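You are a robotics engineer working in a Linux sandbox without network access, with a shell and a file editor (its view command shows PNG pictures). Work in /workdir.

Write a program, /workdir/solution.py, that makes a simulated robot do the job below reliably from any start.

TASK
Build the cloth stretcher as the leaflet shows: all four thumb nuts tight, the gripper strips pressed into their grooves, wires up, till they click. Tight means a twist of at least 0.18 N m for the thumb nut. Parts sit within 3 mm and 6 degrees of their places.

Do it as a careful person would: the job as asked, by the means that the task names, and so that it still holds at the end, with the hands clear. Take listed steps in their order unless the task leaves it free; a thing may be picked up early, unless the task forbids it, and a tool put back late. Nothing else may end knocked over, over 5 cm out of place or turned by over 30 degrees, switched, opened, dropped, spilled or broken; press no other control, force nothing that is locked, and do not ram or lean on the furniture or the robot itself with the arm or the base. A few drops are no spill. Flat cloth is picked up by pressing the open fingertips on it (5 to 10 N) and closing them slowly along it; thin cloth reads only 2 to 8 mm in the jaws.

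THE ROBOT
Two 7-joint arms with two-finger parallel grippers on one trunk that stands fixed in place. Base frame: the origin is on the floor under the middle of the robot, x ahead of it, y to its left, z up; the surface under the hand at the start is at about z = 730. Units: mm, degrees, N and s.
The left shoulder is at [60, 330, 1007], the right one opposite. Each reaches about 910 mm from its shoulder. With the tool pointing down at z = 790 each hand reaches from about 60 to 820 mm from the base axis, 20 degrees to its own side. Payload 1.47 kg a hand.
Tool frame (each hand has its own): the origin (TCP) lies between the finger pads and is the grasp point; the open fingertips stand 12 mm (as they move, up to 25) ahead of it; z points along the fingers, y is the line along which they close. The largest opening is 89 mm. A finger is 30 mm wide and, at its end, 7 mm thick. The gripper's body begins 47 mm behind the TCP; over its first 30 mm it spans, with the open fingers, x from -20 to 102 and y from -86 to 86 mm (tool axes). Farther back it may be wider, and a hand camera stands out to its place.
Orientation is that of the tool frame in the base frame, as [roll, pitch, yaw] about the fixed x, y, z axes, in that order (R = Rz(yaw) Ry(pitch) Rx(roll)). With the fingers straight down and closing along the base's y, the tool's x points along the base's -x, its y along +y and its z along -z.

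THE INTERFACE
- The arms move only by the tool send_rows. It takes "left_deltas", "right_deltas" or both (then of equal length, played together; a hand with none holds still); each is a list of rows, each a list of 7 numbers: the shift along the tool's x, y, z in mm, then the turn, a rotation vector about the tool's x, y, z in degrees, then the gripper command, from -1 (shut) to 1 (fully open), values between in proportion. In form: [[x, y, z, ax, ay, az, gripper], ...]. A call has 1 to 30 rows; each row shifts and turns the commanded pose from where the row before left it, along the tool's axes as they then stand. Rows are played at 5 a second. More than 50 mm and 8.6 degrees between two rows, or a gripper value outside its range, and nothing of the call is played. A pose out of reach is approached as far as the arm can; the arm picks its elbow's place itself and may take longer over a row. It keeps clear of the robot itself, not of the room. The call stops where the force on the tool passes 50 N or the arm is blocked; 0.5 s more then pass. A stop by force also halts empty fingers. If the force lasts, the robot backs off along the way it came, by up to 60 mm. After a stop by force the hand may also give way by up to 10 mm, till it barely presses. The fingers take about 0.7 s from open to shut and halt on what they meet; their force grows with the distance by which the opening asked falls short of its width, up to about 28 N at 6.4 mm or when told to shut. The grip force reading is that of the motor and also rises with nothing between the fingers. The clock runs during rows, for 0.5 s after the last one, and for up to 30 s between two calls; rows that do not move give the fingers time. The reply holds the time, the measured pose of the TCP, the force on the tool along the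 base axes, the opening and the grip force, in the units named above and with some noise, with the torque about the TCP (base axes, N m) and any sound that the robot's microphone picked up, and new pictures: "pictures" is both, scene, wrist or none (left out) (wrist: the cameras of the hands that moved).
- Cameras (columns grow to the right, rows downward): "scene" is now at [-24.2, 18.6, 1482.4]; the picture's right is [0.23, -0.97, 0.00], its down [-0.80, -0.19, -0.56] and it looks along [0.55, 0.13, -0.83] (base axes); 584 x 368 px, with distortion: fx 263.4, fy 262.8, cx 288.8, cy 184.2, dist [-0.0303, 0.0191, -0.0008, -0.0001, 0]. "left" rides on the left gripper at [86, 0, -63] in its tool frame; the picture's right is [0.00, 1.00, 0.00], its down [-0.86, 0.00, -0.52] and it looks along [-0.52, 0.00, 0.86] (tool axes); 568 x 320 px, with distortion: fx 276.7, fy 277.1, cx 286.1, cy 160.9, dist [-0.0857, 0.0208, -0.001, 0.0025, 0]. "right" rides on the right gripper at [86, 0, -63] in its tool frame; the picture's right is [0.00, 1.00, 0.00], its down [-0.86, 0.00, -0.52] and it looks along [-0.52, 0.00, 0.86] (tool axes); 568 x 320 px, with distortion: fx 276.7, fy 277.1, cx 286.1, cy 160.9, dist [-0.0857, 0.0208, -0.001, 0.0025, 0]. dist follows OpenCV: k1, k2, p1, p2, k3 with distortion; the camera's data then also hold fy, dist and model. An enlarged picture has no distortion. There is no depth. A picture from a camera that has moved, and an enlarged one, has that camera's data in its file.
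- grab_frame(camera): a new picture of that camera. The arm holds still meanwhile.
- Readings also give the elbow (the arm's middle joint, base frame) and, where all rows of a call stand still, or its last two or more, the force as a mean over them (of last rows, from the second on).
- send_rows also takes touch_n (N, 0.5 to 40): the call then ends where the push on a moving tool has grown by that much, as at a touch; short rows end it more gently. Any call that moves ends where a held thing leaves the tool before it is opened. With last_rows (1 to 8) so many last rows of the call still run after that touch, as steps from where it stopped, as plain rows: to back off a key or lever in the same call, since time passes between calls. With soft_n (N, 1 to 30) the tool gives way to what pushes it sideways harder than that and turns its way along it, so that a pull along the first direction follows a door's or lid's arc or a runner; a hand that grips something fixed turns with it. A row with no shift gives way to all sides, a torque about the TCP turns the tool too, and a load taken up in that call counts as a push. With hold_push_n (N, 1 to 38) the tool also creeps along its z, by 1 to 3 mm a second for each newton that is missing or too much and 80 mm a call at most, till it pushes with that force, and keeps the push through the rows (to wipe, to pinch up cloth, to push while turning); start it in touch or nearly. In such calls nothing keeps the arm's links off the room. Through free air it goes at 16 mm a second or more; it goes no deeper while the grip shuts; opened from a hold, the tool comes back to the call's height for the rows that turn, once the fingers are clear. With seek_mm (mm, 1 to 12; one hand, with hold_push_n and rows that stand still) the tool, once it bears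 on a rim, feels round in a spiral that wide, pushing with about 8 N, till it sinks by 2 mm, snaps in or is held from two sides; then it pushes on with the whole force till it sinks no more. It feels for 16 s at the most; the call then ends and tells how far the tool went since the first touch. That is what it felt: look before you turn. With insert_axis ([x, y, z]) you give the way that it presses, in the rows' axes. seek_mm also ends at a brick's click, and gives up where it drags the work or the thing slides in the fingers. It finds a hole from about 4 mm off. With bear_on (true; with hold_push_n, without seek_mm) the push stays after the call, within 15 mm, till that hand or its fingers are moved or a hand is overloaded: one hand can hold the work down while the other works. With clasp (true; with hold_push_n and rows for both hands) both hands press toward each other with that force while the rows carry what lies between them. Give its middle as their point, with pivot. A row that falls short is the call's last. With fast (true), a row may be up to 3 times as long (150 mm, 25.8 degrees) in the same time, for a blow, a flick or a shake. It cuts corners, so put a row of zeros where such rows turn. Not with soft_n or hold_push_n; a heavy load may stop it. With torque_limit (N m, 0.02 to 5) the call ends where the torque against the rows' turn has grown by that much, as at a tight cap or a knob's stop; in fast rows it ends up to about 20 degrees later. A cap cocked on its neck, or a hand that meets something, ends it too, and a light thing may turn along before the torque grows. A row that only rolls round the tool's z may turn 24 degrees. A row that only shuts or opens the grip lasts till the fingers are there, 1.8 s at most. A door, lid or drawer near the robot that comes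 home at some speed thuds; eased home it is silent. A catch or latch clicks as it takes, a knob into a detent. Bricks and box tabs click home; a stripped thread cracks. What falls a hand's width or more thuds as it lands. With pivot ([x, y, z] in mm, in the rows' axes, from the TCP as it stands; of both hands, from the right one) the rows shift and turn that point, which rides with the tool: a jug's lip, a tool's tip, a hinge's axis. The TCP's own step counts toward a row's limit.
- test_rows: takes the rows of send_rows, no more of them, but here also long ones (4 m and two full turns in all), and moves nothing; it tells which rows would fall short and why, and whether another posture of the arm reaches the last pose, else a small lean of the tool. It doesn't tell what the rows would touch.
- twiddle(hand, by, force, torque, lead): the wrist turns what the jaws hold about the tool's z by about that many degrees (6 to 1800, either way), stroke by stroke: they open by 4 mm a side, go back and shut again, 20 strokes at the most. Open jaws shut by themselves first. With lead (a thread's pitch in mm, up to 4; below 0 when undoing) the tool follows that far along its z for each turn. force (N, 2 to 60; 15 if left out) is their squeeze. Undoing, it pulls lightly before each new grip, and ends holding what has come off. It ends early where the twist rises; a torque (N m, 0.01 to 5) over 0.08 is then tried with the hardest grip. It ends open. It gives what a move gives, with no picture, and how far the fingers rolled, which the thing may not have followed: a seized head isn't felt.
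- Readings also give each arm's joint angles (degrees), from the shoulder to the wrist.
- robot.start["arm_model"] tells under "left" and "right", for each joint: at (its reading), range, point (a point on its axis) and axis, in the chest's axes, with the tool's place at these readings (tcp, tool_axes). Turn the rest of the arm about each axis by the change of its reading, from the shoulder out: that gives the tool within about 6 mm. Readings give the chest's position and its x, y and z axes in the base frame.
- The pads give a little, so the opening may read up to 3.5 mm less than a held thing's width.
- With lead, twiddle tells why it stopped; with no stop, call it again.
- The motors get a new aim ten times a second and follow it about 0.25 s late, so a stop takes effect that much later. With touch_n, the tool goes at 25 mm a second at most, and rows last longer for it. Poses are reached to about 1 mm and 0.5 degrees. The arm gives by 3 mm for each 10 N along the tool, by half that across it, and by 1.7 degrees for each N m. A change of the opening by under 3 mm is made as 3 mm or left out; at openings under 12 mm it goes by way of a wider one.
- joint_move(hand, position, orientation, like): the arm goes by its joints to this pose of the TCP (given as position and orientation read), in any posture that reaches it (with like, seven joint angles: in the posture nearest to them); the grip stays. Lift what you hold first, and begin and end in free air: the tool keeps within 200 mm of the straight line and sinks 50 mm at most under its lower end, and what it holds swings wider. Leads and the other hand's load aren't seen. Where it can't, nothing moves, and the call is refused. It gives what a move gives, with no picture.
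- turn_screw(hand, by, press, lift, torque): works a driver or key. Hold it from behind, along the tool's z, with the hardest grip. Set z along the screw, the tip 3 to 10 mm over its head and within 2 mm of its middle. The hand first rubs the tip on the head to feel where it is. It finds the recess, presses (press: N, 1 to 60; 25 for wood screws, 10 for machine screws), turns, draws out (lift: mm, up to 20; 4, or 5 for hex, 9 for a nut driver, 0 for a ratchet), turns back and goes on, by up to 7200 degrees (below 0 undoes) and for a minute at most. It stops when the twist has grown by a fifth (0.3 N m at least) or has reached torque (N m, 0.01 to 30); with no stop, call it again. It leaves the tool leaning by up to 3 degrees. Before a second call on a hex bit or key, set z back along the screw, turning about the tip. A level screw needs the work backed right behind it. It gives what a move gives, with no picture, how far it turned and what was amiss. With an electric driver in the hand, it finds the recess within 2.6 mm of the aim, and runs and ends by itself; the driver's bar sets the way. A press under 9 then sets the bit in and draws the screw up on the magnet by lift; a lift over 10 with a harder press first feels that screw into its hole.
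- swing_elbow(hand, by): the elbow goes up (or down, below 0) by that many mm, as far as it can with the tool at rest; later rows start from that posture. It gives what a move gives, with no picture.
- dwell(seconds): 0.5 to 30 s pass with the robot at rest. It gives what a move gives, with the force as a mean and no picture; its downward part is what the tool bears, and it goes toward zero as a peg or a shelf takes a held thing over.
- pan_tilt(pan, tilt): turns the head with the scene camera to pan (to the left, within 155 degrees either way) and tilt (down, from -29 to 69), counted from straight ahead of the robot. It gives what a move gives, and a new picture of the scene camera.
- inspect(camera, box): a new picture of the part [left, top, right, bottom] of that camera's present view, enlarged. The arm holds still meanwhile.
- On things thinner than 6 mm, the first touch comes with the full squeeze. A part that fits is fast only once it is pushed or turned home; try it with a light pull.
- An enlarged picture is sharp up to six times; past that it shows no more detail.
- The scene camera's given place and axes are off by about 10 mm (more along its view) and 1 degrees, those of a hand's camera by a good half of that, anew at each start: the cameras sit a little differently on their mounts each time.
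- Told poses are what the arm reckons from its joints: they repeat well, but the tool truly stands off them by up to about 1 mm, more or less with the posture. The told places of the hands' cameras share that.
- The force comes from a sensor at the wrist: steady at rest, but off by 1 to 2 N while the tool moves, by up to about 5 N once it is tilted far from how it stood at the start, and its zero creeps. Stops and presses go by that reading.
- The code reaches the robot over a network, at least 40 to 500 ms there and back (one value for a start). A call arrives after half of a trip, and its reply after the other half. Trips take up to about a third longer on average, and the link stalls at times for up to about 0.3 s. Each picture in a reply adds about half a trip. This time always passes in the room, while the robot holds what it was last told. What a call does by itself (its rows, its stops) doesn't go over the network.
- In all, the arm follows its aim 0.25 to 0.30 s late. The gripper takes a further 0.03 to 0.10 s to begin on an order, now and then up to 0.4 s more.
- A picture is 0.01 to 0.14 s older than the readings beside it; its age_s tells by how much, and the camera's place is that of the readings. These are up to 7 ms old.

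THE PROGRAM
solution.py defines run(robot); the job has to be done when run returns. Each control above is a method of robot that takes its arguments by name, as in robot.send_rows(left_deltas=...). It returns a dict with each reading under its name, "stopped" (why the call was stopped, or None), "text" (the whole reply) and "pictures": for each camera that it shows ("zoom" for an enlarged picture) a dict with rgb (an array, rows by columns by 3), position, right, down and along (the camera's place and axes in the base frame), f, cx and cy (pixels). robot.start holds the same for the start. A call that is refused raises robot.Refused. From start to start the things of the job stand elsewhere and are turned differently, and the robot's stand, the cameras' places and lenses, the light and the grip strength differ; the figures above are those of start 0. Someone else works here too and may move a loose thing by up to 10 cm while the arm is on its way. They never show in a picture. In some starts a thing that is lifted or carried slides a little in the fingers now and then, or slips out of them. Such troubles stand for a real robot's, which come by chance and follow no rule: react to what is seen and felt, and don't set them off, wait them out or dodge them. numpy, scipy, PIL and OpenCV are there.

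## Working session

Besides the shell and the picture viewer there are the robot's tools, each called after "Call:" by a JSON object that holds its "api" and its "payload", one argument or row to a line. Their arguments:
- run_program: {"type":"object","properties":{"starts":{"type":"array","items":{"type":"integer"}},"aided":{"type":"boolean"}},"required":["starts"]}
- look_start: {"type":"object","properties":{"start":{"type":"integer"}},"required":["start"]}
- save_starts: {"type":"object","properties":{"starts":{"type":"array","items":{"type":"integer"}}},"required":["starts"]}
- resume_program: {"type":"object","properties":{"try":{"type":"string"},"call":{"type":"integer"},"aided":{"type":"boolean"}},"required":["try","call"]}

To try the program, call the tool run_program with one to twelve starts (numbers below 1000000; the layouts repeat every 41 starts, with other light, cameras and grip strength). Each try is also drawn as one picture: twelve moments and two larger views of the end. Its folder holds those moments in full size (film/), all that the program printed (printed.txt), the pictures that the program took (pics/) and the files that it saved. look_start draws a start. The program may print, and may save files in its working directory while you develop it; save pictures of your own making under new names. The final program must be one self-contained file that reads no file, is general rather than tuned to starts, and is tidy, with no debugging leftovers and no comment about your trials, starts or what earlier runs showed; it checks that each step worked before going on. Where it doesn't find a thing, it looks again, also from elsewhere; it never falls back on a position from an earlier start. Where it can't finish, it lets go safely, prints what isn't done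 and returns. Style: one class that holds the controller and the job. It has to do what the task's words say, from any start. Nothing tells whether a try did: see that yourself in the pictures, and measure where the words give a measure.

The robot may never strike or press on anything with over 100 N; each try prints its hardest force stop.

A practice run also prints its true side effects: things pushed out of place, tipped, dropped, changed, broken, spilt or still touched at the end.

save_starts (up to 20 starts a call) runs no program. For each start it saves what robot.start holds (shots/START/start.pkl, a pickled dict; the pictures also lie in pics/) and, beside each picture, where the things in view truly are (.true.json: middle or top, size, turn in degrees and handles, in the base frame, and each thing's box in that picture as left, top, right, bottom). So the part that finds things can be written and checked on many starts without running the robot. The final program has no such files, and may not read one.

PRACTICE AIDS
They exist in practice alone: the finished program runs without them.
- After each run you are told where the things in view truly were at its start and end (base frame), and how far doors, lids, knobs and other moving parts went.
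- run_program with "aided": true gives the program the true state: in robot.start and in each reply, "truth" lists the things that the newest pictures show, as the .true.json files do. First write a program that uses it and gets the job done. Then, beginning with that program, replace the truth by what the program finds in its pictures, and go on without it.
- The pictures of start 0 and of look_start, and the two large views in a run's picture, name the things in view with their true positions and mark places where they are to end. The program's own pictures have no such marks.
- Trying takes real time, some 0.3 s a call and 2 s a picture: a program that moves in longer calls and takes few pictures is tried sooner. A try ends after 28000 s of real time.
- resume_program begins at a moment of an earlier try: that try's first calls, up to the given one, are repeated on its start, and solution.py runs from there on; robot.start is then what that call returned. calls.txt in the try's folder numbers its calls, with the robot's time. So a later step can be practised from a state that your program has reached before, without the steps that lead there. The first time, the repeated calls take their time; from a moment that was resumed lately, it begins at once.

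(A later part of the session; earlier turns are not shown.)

```bash
cd /workdir && sed -n 320,374p src/00_head.py; cat src/40_pick.py
```

```text
    return ((pixels > margin - .5) & (pixels < (width - .5 - margin, height - .5 - margin))).all(-1)


def sample(image, pixels):
    return cv2.remap(image, pixels.astype(np.float32), None, cv2.INTER_LINEAR, borderMode=cv2.BORDER_REPLICATE)


def silhouette(picture, camera, solids):
    """1 where one of the placed boxes shows in the picture, else 0."""
    mask = np.zeros(picture['rgb'].shape[:2], np.uint8)
    signs = np.array(list(itertools.product((-1, 1), repeat=3)))
    for middle, axes, half in zip(*solids):
        corners = apply(inverse(camera), middle + (signs * half) @ axes.T)
        if corners[:, 2].min() > 10:
            cv2.fillConvexPoly(mask, cv2.convexHull(project(picture, corners).clip(-5000, 5000).astype(np.int32)), 1)
    return mask


def bar_matches(image, length, width, pitch):
    """The best match of a bar, brighter than its surroundings, at each cell of a map, and its heading."""
    rows, columns = image.shape
    side = int(np.hypot(rows, columns))
    long, wide, band = (2 * int(size / pitch / 2) + 1 for size in (length, width, 7))
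    best, headings = np.full(image.shape, -1, np.float32), np.zeros(image.shape, np.float32)
    for angle in np.linspace(0, 180, 2 if length == width < 50 else 45, endpoint=False):
        warp = cv2.getRotationMatrix2D((columns / 2, rows / 2), angle, 1)
        warp[:, 2] += (side - columns) / 2, (side - rows) / 2
        turned = cv2.warpAffine(image, warp, (side, side))
        inside, flank, cap = (cv2.blur(turned, size) for size in ((long, wide), (long, band), (band, wide)))
        match = inside.copy()
        for beside, size, axis in ((flank, wide, 0), (cap, long, 1)):
            one, other = (np.roll(beside, s * ((size + band) // 2 + int(7 / pitch)), axis) for s in (-1, 1))
            match -= .12 * (one + other) + .22 * np.maximum(one, other)
        match = cv2.warpAffine(match, warp, (columns, rows), flags=cv2.INTER_LINEAR | cv2.WARP_INVERSE_MAP)
        headings[match > best] = angle
        best = np.maximum(best, match)
    return best, headings


def edges_near(view, pixels, normals, reach):
    """Offsets and strengths of the colour edges along each normal, within reach pixels."""
    level = int(np.clip(np.ceil(np.log2(reach / 16)), 0, 4))
    if level not in view.cache:
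        view.cache[level] = cv2.GaussianBlur(view.picture['rgb'].astype(np.float32), (0, 0), .8 * 1.6 ** level)
    step = .6 * 1.7 ** level
    offsets = step * np.arange(-int(reach / step) - 2, int(reach / step) + 3)
    line = pixels[:, None] + offsets[:, None] * normals[:, None]
    aside = (normals[:, ::-1] * (1, -1))[:, None] * 1.2 * 1.5 ** level
    profile = sum(sample(view.cache[level], line + k * aside) for k in (-1, 0, 1)) / 3
    slope = np.linalg.norm(profile[:, 2:] - profile[:, :-2], axis=2)
    before, middle, after = slope[:, :-2], slope[:, 1:-1], slope[:, 2:]
    peak = (middle >= before) & (middle > after)
    fine = .5 * (before - after) / np.minimum(before - 2 * middle + after, -1e-9)
    return offsets[2:-2] + step * np.where(peak, fine, 0), peak * middle / (np.linalg.norm(profile[:, 2:-2], axis=2) + 70), step


    # ------------------------------------------------------------ planning grasps

    @staticmethod
    def grasps(kind, pose):
        """Ways to take a part from its upper side, each with the tool's pose in the part's frame, the cheapest first."""
        shape, hold = SHAPES[kind], HOLDS[kind]
        middle = pose @ shift(*shape.middle)
        if kind == 'nut':
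            flat = abs(pose[2, 2]) > .99
            yaws = range(0, 360, 15) if flat else heading(pose[:3, 2]) + np.array([0, 180])
            sides, width = [shift(*middle[:3, 3]) @ turn(z=yaw) for yaw in yaws], shape.size[1]
            half = 7 * abs(pose[2, 2]) + 13 * norm(pose[:2, 2]) * (.6 if abs(pose[2, 2]) > .3 else 1)
        else:
            roll = max((0, 90, 180, 270), key=lambda roll: (middle @ turn(x=roll))[2, 2])
            sides = [middle @ turn(x=roll) @ turn(z=yaw) for yaw in (0, 180)]
            width, half = shape.size[[2, 1] if roll % 180 else [1, 2]] / (1, 2)
        options = []
        ends = (-.42 * shape.size[0], .42 * shape.size[0]) if shape.size[0] > 200 else ()
        steepest = 60 if kind == 'nut' else 48
        for spot, (rank, height), lean in itertools.product(hold.spots + ends, enumerate(hold.heights), range(-steepest, steepest + 1, 12)):
            tip = min(height, max(2 * half - 6, 3)) - half + 16 * abs(np.sin(np.radians(lean)))
            ahead = 11 * np.clip(lean / 24, -1, 1) * (kind == 'nut')
            local = shift(spot - ahead, 0, tip) @ turn(y=lean) @ FINGERS_DOWN @ shift(z=-fingertip(width))
            for side in sides:
                tool = inverse(pose) @ side @ local
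                if side is sides[0] and gap(placed((tool, gripper_boxes(width + 8)[-5:])), placed((np.eye(4), shape.bulk))) < 3:
                    break
                options.append(Record(tool=tool, width=width, firm=spot not in ends,
                                      cost=(spot / 45) ** 2 + .4 * rank + abs(lean) / 24 + (lean / 30) ** 2))
        return sorted(options, key=lambda grasp: grasp.cost)

    def effort(self, hand, pose, width, obstacles, rise=0., twist_limit=150):
        """What it costs to work at this pose with the jaws this wide; infinite if out of reach or in the way of things."""
        strain = max(self.strain(hand, shift(z=up) @ pose, twist_limit) for up in {0, rise})
        if strain == np.inf:
            return strain
        spans = gripper_boxes(width)
        spans[:, 0, 2] -= 40
        other = gap(placed((pose, spans)), self.parked[OTHER[hand]], 50)
        tips, body = gap(placed((pose, spans[:2])), obstacles, 5), gap(placed((pose, spans[2:])), obstacles, 15)
        return strain + (15 - body) / 10 + (50 - other) / 30 if tips > .9 and body > 3 and other > 0 else np.inf

    def pick_effort(self, hand, pose, grasp, obstacles):
        """The cost of taking a part that lies in this pose, and the opening to come with."""
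        for room, extra in ((14, 0), (7, .7)):
            cost = self.effort(hand, pose @ grasp.tool, grasp.width + room, obstacles)
            if cost < np.inf:
                return cost + extra, grasp.width + room
        return np.inf, None

    def open_places(self, kind):
        taken = [part.place for part in self.parts if part.kind == kind and part.carrier == 'base']
        return [place for place in PLACES[kind] if all(apart(place, other)[0] > 1 for other in taken)]

    def best_place(self, hand, kind, grasp, obstacles):
        """The easiest of the open places for a part in this grasp: its cost and the part's pose on the base."""
        options = [(np.inf, None)]
        if grasp.firm and -grasp.tool[2, 2] > (.98 if kind == 'nut' else .6) and abs(grasp.tool[2, 1]) < .1:
            for place in self.open_places(kind):
                yaws = [-self.polar(hand, self.base.pose @ place @ grasp.tool)[5]] if kind == 'nut' else (0, 180)
                for yaw in yaws:
                    tool = self.base.pose @ place @ shift(z=1.5) @ turn(z=yaw) @ grasp.tool
                    cost = self.effort(hand, tool, grasp.width + 8, obstacles, HOLDS[kind].depth + 12)
                    options.append((cost, place @ turn(z=yaw)))
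        return min(options, key=lambda option: option[0])

    def direct_plan(self, part, pose):
        """The best hand and grasp to take a part from this pose straight to a place, or None."""
        obstacles, best = self.obstacles([part]), None
        for grasp, hand in itertools.product(self.grasps(part.kind, pose), HANDS):
            if best and grasp.cost >= best.cost:
                break
            if self.strain(hand, pose @ grasp.tool) < np.inf:
                cost = grasp.cost + self.best_place(hand, part.kind, grasp, obstacles)[0]
                if cost < (best.cost if best else np.inf):
                    effort, opening = self.pick_effort(hand, pose, grasp, obstacles)
                    if cost + effort < (best.cost if best else np.inf):
                        best = Plan(hand, grasp, opening, cost + effort)
        return best

    def pick_plans(self, part, pose, extra=()):
        """All ways to take a part up from this pose, roughly the best first."""
        obstacles = self.obstacles([part], extra)
        for grasp, hand in itertools.product(self.grasps(part.kind, pose), HANDS):
            effort, opening = self.pick_effort(hand, pose, grasp, obstacles)
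            if effort < np.inf:
                yield Plan(hand, grasp, opening, grasp.cost + effort)

    def loose_plans(self, part):
        """Ways to take a bar with the jaws level and askew to it, so that it falls into line as they close."""
        obstacles, body = self.obstacles([part]), placed((part.pose, part.shape.bulk))
        roll = wrap(np.degrees(np.arctan2(part.pose[2, 1], part.pose[2, 2])), 90)
        level = part.pose @ shift(*part.shape.middle) @ turn(x=-roll) @ shift(*-part.shape.middle)
        for grasp, skew, hand in itertools.product(self.grasps(part.kind, level), (0, 15, -15, 30, -30), HANDS):
            pivot = apply(level @ grasp.tool, (0, 0, fingertip(grasp.width)))
            pose = shift(*pivot) @ turn(z=skew) @ shift(*-pivot) @ level
            tool = pose @ grasp.tool
            if self.strain(hand, tool) < np.inf and gap(placed((shift(z=9) @ pose, part.shape.bulk)), obstacles, 1) > 0:
                openings = (width for width in np.arange(grasp.width + 10, OPEN, 6)
                            if gap(placed((tool @ shift(z=9), gripper_boxes(width)[:2])), body, 5) > 3)
                opening = next(openings, None)
                if opening and (effort := self.effort(hand, tool, opening, obstacles)) < np.inf:
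                    yield Plan(hand, grasp, opening, grasp.cost + effort + abs(skew) / 20, inverse(part.pose) @ pose)

    def free_spots(self, part):
        """Level poses on the mat with room around the part, those between the hands first."""
        obstacles, spots = self.obstacles([part], self.building_site(part.kind)), []
        room = part.shape.bulk + [[-16], [16]]
        room[:, :, 2] = 1.5, 60
        here = inverse(self.mat.pose) @ self.pose_of(part)
        nearby = [shift(*here[:2, 3]) @ turn(z=heading(here[:3, 0])) @ shift(0, y) for y in (14, -14, 11, -11, 20, -20)]
        depth, yaws = (100, (0,)) if part.kind == 'nut' else (150, (0, 45, 90, 135))
        grid = [shift(x, y) @ turn(z=yaw) for x in range(-depth, depth + 1, 25) for y in range(-425, 426, 25) for yaw in yaws]
        grid.sort(key=lambda spot: max(norm((apply(self.mat.pose, spot[:3, 3]) - self.shoulder[hand])[:2]) for hand in HANDS))
        for spot in (nearby if part.kind == 'brace' else []) + grid:
            pose = self.mat.pose @ shift(z=8) @ spot
            overhang = abs(apply(spot, [(s * .3 * part.shape.size[0], 0, 0) for s in (-1, 1)]))[:, :2] - (160, 435)
            if overhang.max() <= 0 and gap(placed((pose, room)), obstacles, 1) > 0:
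                spots.append(pose)
        return spots

    @staticmethod
    def rests(kind, grasp):
        """Costs and poses over a spot in which a part in this grasp can be let go. A tilted nut falls flat by itself."""
        axis = unit(grasp.tool[:3, 1] * (1, 1, 0)) if kind == 'nut' else np.array([1., 0, 0])
        hand = gripper_boxes(grasp.width + 10)
        for angle in (0, 30, -30, 90, -90, 180) if kind == 'nut' else (0, 90, -90, 180):
            rest = turn(*angle * axis) @ shift(*-SHAPES[kind].middle)
            tool, underside = rest @ grasp.tool, lowest(rest, SHAPES[kind].bulk)
            drop = max(0, underside - lowest(tool, hand[:2]) + 1.5)
            if tool[2, 2] < -.45 and abs(tool[2, 1]) < .5 and drop < 6 and lowest(tool, hand[2:]) > underside - drop + 3:
                yield (angle / 20) ** 2 + drop / 2 + 6 * (1 + tool[2, 2]), shift(z=drop - underside) @ rest

    def way_down(self, part, plans, good=lambda pose: True):
        """One of the plans and a pose on a free spot to lay the part down in: upright and such that good(pose), or handy to turn further."""
        def turning_grasps(rest):
            return [grasp for grasp in self.grasps(part.kind, rest) if part.kind != 'nut'
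                    or any(turned[2, 2] > rest[2, 2] + .5 for _, turned in self.rests(part.kind, grasp))][:12]

        options = sorted(((plan.cost + cost, plan, rest) for plan in plans for cost, rest in self.rests(part.kind, plan.grasp)),
                         key=lambda option: option[0])
        options = [option for option in options if option[0] < options[0][0] + 6]
        options = [option for hand in HANDS for option in [option for option in options if option[1].hand == hand][:5]]
        options = [(plan, rest, turning_grasps(rest) if rest[2, 2] < .8 else None) for _, plan, rest in sorted(options, key=lambda option: option[0])]
        obstacles, spots = self.obstacles([part]), self.free_spots(part)
        good_spot = functools.cache(lambda k: good(spots[k]))
        for limit, k, (plan, rest, grasps) in itertools.product((1.5, 4), range(min(len(spots), 160)), options):
            poses = [spots[k] @ turn(z=yaw) @ rest for yaw in range(0, 360, 45 if part.kind == 'nut' else 180)]
            efforts = [self.effort(plan.hand, pose @ plan.grasp.tool, plan.grasp.width + 10, obstacles, 25) for pose in poses]
            for effort, pose in sorted(zip(efforts, poses), key=lambda option: option[0]):
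                if effort < limit and (good_spot(k) if grasps is None else any(
                        self.pick_effort(hand, pose, grasp, obstacles)[0] < limit for grasp in grasps for hand in HANDS)):
                    return plan, pose
        return None, None

    # ------------------------------------------------------------ taking up and putting down

    def take(self, part, plan):
        """Takes a part up: the grip, a short lift and a look at how it sits."""
        hand = plan.hand
        self.park(OTHER[hand])
        part.origin = part.pose @ plan.askew
        self.seize(part, plan)
        self.lift(hand)
        self.feel(hand, self.snap(hand))

    def lift(self, hand):
        """Lifts the held part straight up; if something is over it, first back along the fingers or along its length."""
        def room(step):
            path = [step / 2 + 4 * UP] + [step + height * UP for height in (4, 20, 40, 60, 80)]
            return min(-1, *[self.clearance(hand, shift(*point) @ start, obstacles) for point in path])

        start, obstacles, along = self.aim[hand], self.obstacles(), self.pose_of(self.held[hand])[:3, 0]
        step = max(0 * UP, -55 * start[:3, 2], *[distance * along for distance in (25, -25, 50, -50)], key=room)
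        if step.any():
            self.line(hand, shift(*step + 4 * UP) @ start, (5, 3), touch_n=15)
        self.back_off(hand, shift(z=30) @ self.aim[hand], (8, 3))

    def seize(self, part, plan):
        """Grips a part after a last look and a guarded approach."""
        hand, grasp = plan.hand, plan.grasp
        self.grip[hand] = 2 * plan.opening / OPEN - 1
        self.travel(hand, self.pose_of(part) @ plan.askew @ grasp.tool @ shift(z=-55))
        view, before = self.snap(hand), part.pose
        result = self.fit([view], [part], [(part, (1.2, 1.2, .6, .5, .5, .7))], (3, 2, 1.2, .8))[0]
        if result.share < .45 or self.tint([view], part) < .3:
            part.pose = before
            raise Trouble(f'the {part.kind} is no longer where it was')
        goal = self.pose_of(part) @ plan.askew @ grasp.tool
        self.close_on(hand, goal, grasp.width, part.kind)
        part.pose = inverse(grasp.tool)
        part.pose[[0, 2], 3] -= (inverse(goal) @ self.tool(hand))[[0, 2], 3]
        part.carrier, part.grasp, self.held[hand] = hand, grasp, part

    def reach_in(self, hand, goal, kind):
        """Moves the open fingers in around something, ready to stop at a touch."""
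        self.line(hand, goal @ shift(z=-24))
        if self.line(hand, goal, (5, 3), touch_n=7)['stopped'] and apart(self.tool(hand), goal)[0] > 2:
            self.line(hand, goal @ shift(z=-55))
            self.give_up(hand, goal, f'the fingers met something beside the {kind}')

    def close_on(self, hand, goal, width, kind):
        opening = self.width(hand)
        self.reach_in(hand, goal, kind)
        self.set_jaws(hand, 0)
        if not -4.5 < self.width(hand) - width < 4:
            self.set_jaws(hand, max(opening, self.width(hand) + 8))
            self.line(hand, goal @ shift(z=-55))
            self.give_up(hand, goal, f'the fingers did not close well on the {kind}')

    def back_off(self, hand, pose, pace=(12, 4)):
        """A straight move to a pose, or as near to it as the arm reaches."""
        self.line(hand, self.from_polar(hand, self.within_reach(hand, self.polar(hand, pose))), pace)

    def feel(self, hand, view):
        """Checks how the held part sits between the pads, and follows it if it has slid."""
        part = self.held[hand]
        share = self.fit([view], [part], [(part, (.6, .3, .6, .3, .3, .3))], (2, 1.4, 1, .7))[0].share
        for sigma in (1.5, 5):
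            if share < .65:
                before = part.pose
                self.search([view], part, np.eye(3), (sigma, .2, .7 * sigma, .2, sigma, .2))
                better = self.fit([view], [part], [(part, (1, .3, 1, .3, 1, .3))], (1.5, 1, .7))[0].share
                share, part.pose = (better, part.pose) if better > share + .15 else (share, before)
        part.grasp = Record(tool=inverse(part.pose), width=part.grasp.width, firm=part.grasp.firm, cost=0.)

    def let_go(self, hand, carrier=None, room=10):
        """Opens the jaws a little and backs away along the fingers."""
        part, tool = self.held[hand], self.tool(hand)
        part.pose = (inverse(self.base.pose) if carrier else np.eye(4)) @ tool @ part.pose
        part.carrier, self.held[hand] = carrier, None
        self.set_jaws(hand, part.grasp.width + room)
        self.back_off(hand, self.aim[hand] @ shift(z=-48))

    def put_down(self, hand, pose):
        """Sets the held part down in this pose."""
        part = self.held[hand]
        self.travel(hand, shift(z=20) @ pose @ inverse(part.pose))
        self.feel(hand, self.snap(hand))
        goal = pose @ inverse(part.pose)
        self.line(hand, shift(z=10) @ goal)
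        self.line(hand, shift(z=-1.5) @ goal, (3, 3), touch_n=3)
        self.let_go(hand)
        part.sure = False

    def set_aside(self, hand, good=lambda pose: True):
        """Lays the held part down on a free spot."""
        part = self.held[hand]
        plans = [Plan(hand, part.grasp)]
        poses = self.way_down(part, plans, good)[1], self.way_down(part, plans)[1], part.origin
        self.put_down(hand, next(pose for pose in poses if pose is not None))

    def move_aside(self, part, good):
        """Lays a part down anew, the right way up or nearer to that, and such that good(pose); tells whether there was a way."""
        if part.kind != 'nut' and part.pose[2, 2] < .5 and self.roll_over(part, good):
            return True
        plans = list(self.pick_plans(part, part.pose))
        if part.kind != 'nut' and all(plan.cost > 4 for plan in plans):
            plans += itertools.islice(self.loose_plans(part), 40)
        plan, pose = self.way_down(part, plans, good)
        if plan:
            self.take(part, plan)
            self.put_down(plan.hand, pose)
        return plan is not None or (not plans and self.drag(part))

    def fingertip_poses(self, point):
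        """Poses that set the shut fingertips down on a point, each with a cost."""
        for yaw, lean in itertools.product(range(0, 360, 30), (0, 12, -12, 24, -24, 40, -40)):
            pose = point @ turn(z=yaw) @ turn(y=lean) @ FINGERS_DOWN @ shift(-13 * np.sign(lean), 0, -fingertip(0))
            yield abs(lean) / 12 + abs(wrap(yaw, 180)) / 90, pose

    def drag(self, part):
        """Draws a part that cannot be gripped into the open, with the shut fingertips on its top; tells whether there was a way."""
        obstacles, middle = self.obstacles([part]), apply(part.pose, part.shape.middle)
        top = shift(*middle) @ shift(z=(abs(part.pose[2, 1:3]) @ part.shape.size[1:]) / 2) @ turn(z=heading(part.pose[:3, 0]))
        now, options = gap(placed((part.pose, part.shape.bulk)), obstacles), []
        for distance, angle in itertools.product((20, 40, 70), range(0, 360, 45)):
            step = distance * (top @ turn(z=angle))[:3, 0]
            way = [placed((shift(*share * step + 2 * UP) @ part.pose, part.shape.bulk)) for share in (.25, .5, .75, 1)]
            if min(gap(body, obstacles) for body in way) > min(now, 0) - 1 and self.ground(middle + 2 * step) > self.table:
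                plans = itertools.islice(self.pick_plans(part, shift(*step) @ part.pose), 4)
                options.append((min((plan.cost for plan in plans), default=20) + distance / 40, len(options), step))
        for _, _, step in sorted(options):
            presses = [(cost + sum(self.effort(hand, shift(*share * step) @ pose, 0, obstacles) for share in (0, .5, 1)), hand, pose)
                       for cost, pose in self.fingertip_poses(top) for hand in HANDS]
            cost, hand, pose = min(presses, key=lambda press: press[0])
            if cost < np.inf:
                break
        else:
            return False
        self.park(OTHER[hand])
        self.grip[hand] = -1.
        self.travel(hand, pose @ shift(z=-50))
        self.line(hand, shift(z=6) @ pose)
        self.line(hand, shift(z=-8) @ pose, (2, 2), touch_n=4)
        before = self.tool(hand)
        self.line(hand, shift(*step) @ self.aim[hand], (4, 2), touch_n=14)
        part.pose, part.sure = shift(*(self.tool(hand) - before)[:2, 3]) @ part.pose, False
        self.back_off(hand, shift(z=6) @ self.aim[hand] @ shift(z=-45))
        return True

    def handovers(self, part, plan):
        """Ways to pass a bar to the other hand a quarter turn nearer to upright: cost, the bar's pose and the other's grasp."""
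        giver, taker, obstacles = plan.hand, OTHER[plan.hand], self.obstacles([part])
        faces = [turn(x=roll) for roll in (0, 90, -90, 180)]
        first = min(faces, key=lambda face: face[:3, 2] @ plan.grasp.tool[:3, 2])
        second = next(face for face in faces if abs(face[:3, 2] @ first[:3, 2]) < .5)
        fingers = placed((plan.grasp.tool, gripper_boxes(plan.grasp.width + 14)))
        grasps = [grasp for grasp in self.grasps(part.kind, inverse(second)) if grasp.firm
                  and gap(placed((grasp.tool, gripper_boxes(grasp.width + 14))), fingers) > 10][:4]
        sides = [np.array([0, s * SIDE[giver], 1]) / np.sqrt(2) for s in (1, -1)]
        normals = [first[:3, 2], second[:3, 2]]
        slant = frame(np.c_[(*sides, np.cross(*sides))] @ np.c_[(*normals, np.cross(*normals))].T, 0)
        for grasp, x, y, z, yaw in itertools.product(grasps, (400, 480), (-120, 0, 120), (80, 190), (-20, 0, 20)):
            pose = shift(x, y, self.table + z) @ turn(z=yaw) @ slant
            tools = (giver, pose @ plan.grasp.tool), (taker, pose @ grasp.tool)
            cost = grasp.cost + z / 100 + sum(self.strain(hand, tool) + (self.polar(hand, tool)[5] / 120) ** 2 for hand, tool in tools)
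            if cost < np.inf and gap(placed((pose, part.shape.bulk), *[(tool, gripper_boxes(50)) for _, tool in tools]), obstacles) > 25:
                yield cost, pose, grasp

    def roll_over(self, part, good):
        """Turns a bar that lies on its side or back by passing it from hand to hand; tells whether there was a way."""
        plans = sorted(self.pick_plans(part, part.pose), key=lambda plan: plan.cost)[:16]
        options = [(plan.cost + cost, plan, pose, grasp) for plan in plans for cost, pose, grasp in self.handovers(part, plan)]
        if not options:
            return False
        _, plan, pose, grasp = min(options, key=lambda option: option[0])
        giver, taker = plan.hand, OTHER[plan.hand]
        self.take(part, plan)
        self.travel(giver, pose @ inverse(part.pose))
        self.feel(giver, self.snap(giver))
        self.seize(part, Plan(taker, grasp, grasp.width + 14))
        self.held[giver] = None
        self.set_jaws(giver, plan.grasp.width + 14)
        self.back_off(giver, self.aim[giver] @ shift(z=-70))
        self.park(giver)
        self.feel(taker, self.snap(taker))
        self.set_aside(taker, good)
        return True
```

```bash
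cd /workdir && cat src/50_build.py src/60_fasten.py src/70_run.py
```

```text
    # ------------------------------------------------------------ making room

    def studs_in_reach(self, pose, limit):
        """Whether a hand that points straight down reaches each stud of a base in this pose."""
        return all(min(norm(self.wrist(hand, pose @ place @ shift(z=50) @ FINGERS_DOWN)) for hand in HANDS) < limit for place in PLACES['nut'])

    def working_pose(self):
        """Where the base has to stand for all studs to be in reach: as near as can be to where it is."""
        fixtures = placed(*[(f.pose, f.boxes) for f in self.fixtures])
        if not self.studs_in_reach(self.base.pose, 636):
            for step in sorted(itertools.product(range(-110, 1, 5), range(-60, 61, 5)), key=norm):
                pose = shift(*step) @ self.base.pose
                if self.studs_in_reach(pose, 628) and gap(placed((pose @ shift(z=9), FINISHED)), fixtures) > 7:
                    return pose
        return self.base.pose

    def building_site(self, kind):
        """The room that the stretcher takes up by the time this kind of part is due, on its way to the working pose too."""
        if kind in ('cheek', 'brace'):
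            return [(self.base.pose @ place, SHAPES['cheek'].bulk) for place in PLACES['cheek']]
        goal = self.working_pose()
        return [(blend(self.base.pose, goal, share), FINISHED) for share in (0, .5, 1)]

    def hemmed_in(self, part, pose, site):
        """Whether a part in this pose is in the stretcher's way, or would be hard to take from beside it."""
        room = gap(placed((pose, part.shape.bulk)), placed(*site), 90)
        if not 8 < room < 90:
            return room <= 8
        enough = max(3, min((plan.cost for plan in itertools.islice(self.pick_plans(part, pose), 12)), default=np.inf) + .5)
        return enough < np.inf and not any(plan.cost < enough for plan in self.pick_plans(part, pose, site))

    def make_room(self):
        """Moves the parts that would be hemmed in, while they are still easy to take."""
        for part in self.loose():
            site = self.building_site(part.kind)
            if part.kind != 'cheek' and self.hemmed_in(part, part.pose, site):
                part = part if part.sure else self.examine(part)
                if self.hemmed_in(part, part.pose, site):
                    self.move_aside(part, lambda pose: not self.hemmed_in(part, pose, site))

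    def slide_base(self, goal):
        """Slides the stretcher over the mat by its brace."""
        brace = next(part for part in self.built() if part.kind == 'brace')
        obstacles, width, options = self.obstacles([brace]), brace.shape.size[1], []
        for hand, yaw, spot in itertools.product(HANDS, (0, 180), (0, -25, 25)):
            grasp = brace.place @ turn(z=yaw) @ shift(spot, 0, 20) @ FINGERS_DOWN @ shift(z=-fingertip(width))
            cost = self.effort(hand, self.base.pose @ grasp, width + 14, obstacles, 75) + self.strain(hand, shift(z=75) @ goal @ grasp)
            options.append((cost + abs(spot) / 25, len(options), hand, grasp))
        cost, _, hand, grasp = min(options)
        if cost == np.inf:
            raise Trouble('no hand reaches the brace to slide the stretcher')
        self.hover(hand, shift(z=75) @ self.base.pose @ grasp, width + 14, brace)
        self.close_on(hand, self.base.pose @ grasp, width, 'brace')
        before = self.tool(hand)
        self.line(hand, shift(*(goal - self.base.pose)[:2, 3]) @ self.aim[hand], (4, 2), touch_n=20)
        self.base.pose = shift(*(self.tool(hand) - before)[:2, 3]) @ self.base.pose
        self.set_jaws(hand, width + 14)
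        self.back_off(hand, shift(z=75) @ self.aim[hand])
        self.sight(hand, brace, brace.place)

    def hover(self, hand, pose, opening, part):
        """Takes an empty hand to a pose over a part of the stretcher and sights that part."""
        self.park(OTHER[hand])
        self.grip[hand] = 2 * opening / OPEN - 1
        self.travel(hand, pose)
        return self.sight(hand, part, part.place)

    # ------------------------------------------------------------ building

    def fetch(self, kind):
        """Takes up a part of this kind in a grasp that suits one of its places; returns the hand."""
        if not self.loose(kind):
            self.survey()
        if not self.loose(kind):
            self.mirages.clear()
            raise Trouble(f'no loose {kind} is in sight')
        part = min(self.loose(kind), key=lambda part: (
            self.noted(self.setbacks, kind, part.pose) + norm(part.pose[:2, 3] - (300, 0)) / 400 - part.score))

        def handy(pose):
            plan = self.direct_plan(part, pose) if kind != 'nut' or pose[2, 2] > .995 else None
            return plan is not None and plan.cost < 3.5

        for moves_left in range(4, -1, -1):
            part = self.examine(part)
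            self.setbacks.append((kind, part.pose[:3, 3]))
            if handy(part.pose) or not moves_left or not self.move_aside(part, handy):
                break
        plan = self.direct_plan(part, part.pose)
        if not plan:
            raise Trouble(f'there is no way to take the {kind} to its place')
        self.take(part, plan)
        return plan.hand

    def watch(self, hand, part, place):
        """Brings the free hand to where its camera sees this place from the side."""
        watcher, goal = OTHER[hand], self.base.pose @ place
        marks = apply(goal, [(x * part.shape.size[0] / 2, 0, HOLDS[part.kind].depth + 4) for x in (-1.05, -.8, .8, 1.05)])
        target, solids = marks.mean(0), self.obstacles(extra=self.arm(hand)[:2])
        aims = []
        for bearing, tilt, further in itertools.product(range(45, 136, 15), (62, 52, 42), (1, 1.3)):
            aim = (turn(z=SIDE[watcher] * bearing) @ turn(y=tilt))[:3, 2] * further
            lengthwise = 0 if part.kind == 'nut' else (unit(aim[:2]) @ goal[:2, 0]) ** 2
            aims.append((aim, .7 * lengthwise + (62 - tilt) / 25 + further + 4 * hidden(marks, target + 310 * aim, solids).mean()))
        stand = self.viewpoint(watcher, target, 310, aims, beside=self.whole_arm(hand, room=20))
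        if stand.cost < np.inf:
            self.grip[watcher] = 1.
            self.travel(watcher, stand.pose, optional=True)

    def side_views(self, camera, part, place):
        """Enlarged views of a part and its place, end by end."""
        half, station = part.shape.size[0] / 2, Record(pose=np.eye(4), kind='error')
        spans = [(-half, half)] if half < 100 or camera == 'scene' else [(-half, 0), (0, half)]
        poses = self.pose_of(part), self.base.pose @ place
        marks = [[apply(pose, (x, 0, z)) for pose in poses for x in span for z in (0, part.shape.size[2])] for span in spans]
        return [view for points in marks if (view := self.zoom_on(camera, points, 22, station))]

    def find_tilt(self, views, cheek):
        """Sets a cheek to the tilt in its slot that fits the views best."""
        options = []
        for tilt in (0, 2, -2, 4, -4):
            cheek.pose = cheek.place @ turn(x=tilt)
            share = self.fit(views, [cheek], [(cheek, (.4, .4, .3, 1, .05, .15))], (1.6, 1, .7))[0].share
            options.append((share - .01 * abs(tilt), tilt, cheek.pose))
            if share > .85:
                break
        cheek.pose = max(options)[2]

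    def sight(self, hand, part, place):
        """Finds the part, the base and the parts that take it, from all three cameras at once."""
        views = [self.snap(hand), *self.side_views(OTHER[hand], part, place), *self.side_views('scene', part, place)]
        for view in views[1:]:
            view.tools[hand] = views[0].tools[hand]
        seats = [other for other in self.built() if other.kind in HOLDS[part.kind].seats and other.carrier]
        frames = [(self.base, (1.5, 1.5, .7, .1, .1, .4)), *self.stations(views[::-1], (1, 1, 1, .15, .15, .15))]
        for other in self.built():
            if other.fast and other.kind != 'nut' and not any(other is seat for seat in seats):
                other.pose = other.place
        self.locate_base(views, frames, without=part)
        for seat in seats:
            if seat.kind == 'cheek':
                self.find_tilt(views, seat)
        frames += [(seat, (.4, .4, .1, .5 if seat.kind == 'cheek' else .05, .05, .15)) for seat in seats]
        parts = [part] + [other for other in self.built() if other is not part]
        loose = (3, .4, 2, .4, 2, .4) if part.carrier == hand else (1, 1, 1, 1, 1, 1)
        result = self.fit(views, parts, [(part, loose), *frames], (2.5, 1.6, 1, .7, .5))[0]
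        if result.share < .75:
            self.search(views, part, np.eye(3), 2 * np.array(loose))
            result = self.fit(views, parts, [(part, loose), *frames], (2.5, 1.6, 1, .7, .5))[0]
        return result

    def ends(self, part, place):
        """Where the two ends of a part's underside are, from their places and in the frame of the place."""
        ends = np.array([(s * min(100, part.shape.size[0] / 2), 0, 0) for s in (-1, 1)])
        return apply(inverse(self.base.pose @ place) @ self.pose_of(part), ends) - ends

    def rims(self, kind, place):
        """How far the two rims that take a part's ends truly lie from their places, in the frame of the place."""
        seats = [part for part in self.built() if part.kind in HOLDS[kind].seats and part.carrier]
        offsets = np.zeros((2, 3))
        for k, s in enumerate((-1, 1) if seats else ()):
            rim = s * min(100, SHAPES[kind].size[0] / 2), 0, HOLDS[kind].rim
            seat = min(seats, key=lambda seat: abs(apply(inverse(seat.place) @ place, rim)[1]))
            offsets[k] = apply(inverse(place) @ seat.pose @ inverse(seat.place) @ place, rim) - rim
        return offsets

    def way_in(self, part, place, scatter=None):
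        """Tool poses that take the held part into its place: the end far from the fingers first, each end aimed at its own rim.

        The aim is set off by scatter (along, and across at each end); without it, the way goes on from where the part is.
        """
        hold, half = HOLDS[part.kind], min(100, part.shape.size[0] / 2)
        first = int(part.grasp.tool[0, 3] < 0)
        drops = np.radians(hold.slope) * half * np.array([-1, 1]) * (2 * first - 1)
        rims, ends = self.rims(part.kind, place), self.ends(part, place)
        top = min(hold.depth + 6, (ends[:, 2] + drops * ramp(ends[:, 2].mean(), hold.level - 3, hold.level)).max())
        marks = top, hold.rim + .5, hold.rim - .8, hold.rim - 5, hold.rim - 8, hold.level, hold.level - 3, -2.5
        heights = np.array(sorted((z for z in marks if -2.5 <= z <= top), reverse=True))
        settled = np.clip(rims[:, 0].mean(), -.5, .5)
        along = np.interp(heights - hold.rim, (-8, -5, -.8, .5), (settled, rims[1 - first, 0], rims[1 - first, 0], rims[first, 0]))
        along += ends[:, 0].mean() - along[0] if scatter is None else scatter[0]
        across = ends[:, 1] if scatter is None else rims[:, 1] + scatter[1:]
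        yaw = np.degrees(np.diff(across)[0] / 2 / half) * (part.kind != 'nut')
        slopes = np.degrees(drops[1] / half) * ramp(heights, hold.level - 3, hold.level)
        return [self.base.pose @ place @ shift(x, across.mean(), z) @ turn(0, slope, yaw) @ inverse(part.pose)
                for x, z, slope in zip(along, heights, slopes)]

    def insert(self, hand, place):
        """Lowers the held part into its place. On a rim it feels round for the way in; failing that, it lifts and aims anew."""
        part, hold, chance = self.held[hand], HOLDS[self.held[hand].kind], np.random.default_rng(0)
        before, move = np.inf, None
        for attempt in range(24):
            if self.sight(hand, part, place).share < .45:
                raise Trouble(f'the {part.kind} does not show well in the fingers')
            ends = self.ends(part, place)
            heights = ends[:, 2]
            if heights.min() < hold.depth + 2 and abs(ends - self.rims(part.kind, place))[:, :2].max() > 3.5:
                self.line(hand, shift(z=hold.depth + 10 - heights.min()) @ self.aim[hand], (4, 2))
                move = None
                continue
            if heights.max() < hold.home:
                return
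            if move and (move == 'aim' or before - heights.mean() > 1.5):
                move = 'push'
            else:
                move = 'feel' if move == 'push' and heights.min() > hold.home - 1 else 'aim'
            before = heights.mean()
            if move == 'feel':
                self.send(hand, self.still(hand, 5), hold_push_n=8, seek_mm=3, insert_axis=(-self.tool(hand)[2, :3]).tolist())
            elif move == 'push':
                self.lower(hand, self.way_in(part, place), 7)
            else:
                self.line(hand, shift(z=3) @ self.aim[hand], (3, 2))
                self.lower(hand, self.way_in(part, place, min(.1 * attempt, .8) * chance.standard_normal(3).clip(-2, 2)), 4)
            self.note('insert', attempt, self.ends(part, place)[:, 2].mean(), self.ends(part, place), self.rims(part.kind, place)[:, :2], self.load(hand), move)
        raise Trouble(f'the {part.kind} does not go into its place')

    def lower(self, hand, path, force):
        self.line(hand, path[0], (4, 2))
        self.send(hand, self.rows(hand, [self.aim[hand], *path[1:]], (1.6, 1)) + self.still(hand), touch_n=force)

    def add(self, kind):
        """Fetches a part, sets it in its place and checks that it stays there when let go."""
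        hand = self.fetch(kind)
        part = self.held[hand]
        cost, place = self.best_place(hand, kind, part.grasp, self.obstacles())
        if cost == np.inf:
            raise Trouble(f'the {kind} has slid too far in the fingers')
        self.travel(hand, shift(z=HOLDS[kind].depth + 12) @ self.base.pose @ place @ inverse(part.pose))
        if kind != 'nut':
            self.watch(hand, part, place)
        self.insert(hand, place)
        part.place = place
        self.let_go(hand, 'base')
        part.pose = part.pose if kind == 'nut' else place
        self.check_seated(part, self.sight(hand, part, place), HOLDS[kind].home)
        part.fast = kind not in ('nut', 'strip')

    def check_seated(self, part, sighting, height):
        """A part that does not show in its place, at most this high, counts as loose again."""
        ends = self.ends(part, part.place)
        self.note('confirm', sighting, ends)
        if sighting.share < .5 or ends[:, 2].max() > height or abs(ends[:, :2]).max() > 2.5:
            part.pose, part.carrier, part.sure = self.pose_of(part), None, False
            self.mirages.append((part.kind, part.pose[:3, 3]))
            raise Trouble(f'the {part.kind} does not sit in its place')

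    # ------------------------------------------------------------ fastening

    def tighten(self, nut):
        """Turns a nut down its stud till the twist rises, and checks that it bears on the rail."""
        def around(hand, height):
            axis = (self.base.pose @ nut.place @ shift(*self.rims('nut', nut.place).mean(0)[:2], height + 3))[:3, 3]
            return shift(*axis) @ turn(z=heading(axis - self.shoulder[hand]) + 75) @ FINGERS_DOWN @ shift(z=-fingertip(width))

        width, tight = nut.shape.size[1], False
        hand = min(HANDS, key=lambda hand: self.strain(hand, around(hand, 24)) + apart(self.tool(hand), around(hand, 24))[0] / 500)
        for _ in range(7):
            self.check_seated(nut, self.hover(hand, around(hand, 24), width + 12, nut), HOLDS['nut'].home)
            height = self.ends(nut, nut.place)[:, 2].mean()
            if tight and height < 2.5:
                nut.fast = True
                return
            self.reach_in(hand, around(hand, max(height, 0)), 'nut')
            reply = self.call('twiddle', hand=hand, by=1200, force=15, torque=TIGHT, lead=THREAD_PITCH)
            tight = 'rose to the torque' in (reply['stopped'] or '')
            nut.pose = nut.place @ shift(z=max(0, height - THREAD_PITCH * reply.get('fingers rolled', 0) / 360))
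            self.back_off(hand, shift(z=22) @ self.aim[hand])
        raise Trouble('the nut does not get tight')

    def press_pose(self, strip, spot):
        """The best hand, and its pose in the base's frame, to press on a spot along a strip with shut fingers."""
        obstacles, options = self.obstacles([strip]), []
        for hand, (cost, pose) in itertools.product(HANDS, self.fingertip_poses(strip.place @ shift(spot, 0, 16))):
            cost += self.effort(hand, self.base.pose @ pose, 0, obstacles, 30)
            options.append((cost + apart(self.tool(hand), self.base.pose @ pose)[0] / 1000, len(options), hand, pose))
        if min(options)[0] == np.inf:
            raise Trouble('no hand reaches the strip to press it')
        return min(options)[2:]

    def press(self, strip):
        """Presses a strip down, a little harder at each step, till it clicks."""
        for spot in (0, -30, 30):
            hand, pose = self.press_pose(strip, spot)
            self.check_seated(strip, self.hover(hand, shift(z=30) @ self.base.pose @ pose, 0, strip), HOLDS['strip'].home)
            self.line(hand, shift(z=6) @ self.base.pose @ pose)
            heard = self.line(hand, shift(z=-5) @ self.base.pose @ pose, (1.6, 2), touch_n=4).get('heard', '')
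            while 'snap' not in heard and self.load(hand)[2] < HARDEST_PRESS and (self.tool(hand) - self.base.pose @ pose)[2, 3] > -6:
                step = np.r_[(GIVE * self.load(hand))[:2], -2.5]
                heard = self.line(hand, shift(*step) @ self.aim[hand], (1.3, 2)).get('heard', '')
            self.note('pressed', heard, self.load(hand), (self.tool(hand) - self.base.pose @ pose)[:3, 3])
            self.line(hand, shift(z=35) @ self.aim[hand], (6, 2))
            self.check_seated(strip, self.hover(hand, shift(z=30) @ self.base.pose @ pose, 30, strip), HOLDS['strip'].home)
            if 'snap' in heard:
                strip.fast = True
                return
        raise Trouble('the strip does not click')

    # ------------------------------------------------------------ the job

    def get_ready(self):
        for hand in HANDS:
            self.unwind(hand)
        self.calibrate()

    def next_step(self, kind):
        """Does the next thing that this step of the leaflet needs."""
        unfastened = [part for part in self.built() if part.kind == kind and not part.fast]
        if unfastened and kind in ('nut', 'strip'):
            (self.tighten if kind == 'nut' else self.press)(unfastened[0])
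        elif unfastened:
            part = unfastened[0]
            stand = self.best_viewpoint(self.pose_of(part)[:3, 3], 300, self.about(UP))
            self.check_seated(part, self.hover(stand.hand, stand.pose, OPEN, part), HOLDS[kind].home)
            part.fast = True
        else:
            self.make_room()
            if kind not in ('cheek', 'brace') and apart(self.working_pose(), self.base.pose)[0] > 1:
                self.slide_base(self.working_pose())
            self.add(kind)

    def missing(self, kind):
        return len(PLACES[kind]) - sum(part.kind == kind and part.fast for part in self.parts)

    def free_hands(self):
        """Draws both hands back and lays down what they hold."""
        for hand in sorted(HANDS, key=lambda hand: -self.tool(hand)[2, 3]):
            part = self.held[hand]
            if not part:
                self.set_jaws(hand, max(self.width(hand) + 8, 20))
            if self.clearance(hand, self.tool(hand), self.obstacles()) < 10:
                self.back_off(hand, shift(z=20 + (HOLDS[part.kind].depth if part else 20)) @ self.aim[hand], (5, 3))
        for hand in HANDS:
            if self.held[hand]:
                self.park(OTHER[hand])
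                self.set_aside(hand)

    def persist(self, done, step, tries):
        """Repeats a step till done() holds. After a trouble it frees the hands and looks the table over."""
        shaken = False
        while not done():
            try:
                if shaken and self.mat:
                    self.free_hands()
                    self.survey()
                shaken = False
                step()
                self.dead_ends.clear()
            except Trouble as trouble:
                self.note('TROUBLE', trouble)
                shaken, tries = True, tries - 1
                if not tries:
                    raise

    def run(self):
        try:
            self.persist(lambda: self.fixtures, self.get_ready, 3)
            home = self.base.pose
            for kind in PLACES:
                self.persist(lambda: not self.missing(kind), lambda: self.next_step(kind), 12)
            self.persist(lambda: apart(self.base.pose, home)[0] < 40, lambda: self.slide_base(home), 2)
        except Trouble as trouble:
            print(f'Stopped: {trouble}.')
        for leave in (self.free_hands, *[lambda hand=hand: self.park(hand) for hand in HANDS]):
            try:
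                leave()
            except Trouble as trouble:
                print(f'While leaving: {trouble}.')
        undone = [f'{self.missing(kind)} x {kind}' for kind in PLACES if self.missing(kind)]
        print('Not done: ' + ', '.join(undone) + '.' if undone else 'The stretcher is built.')


def run(robot):
    StretcherJob(robot).run()
```

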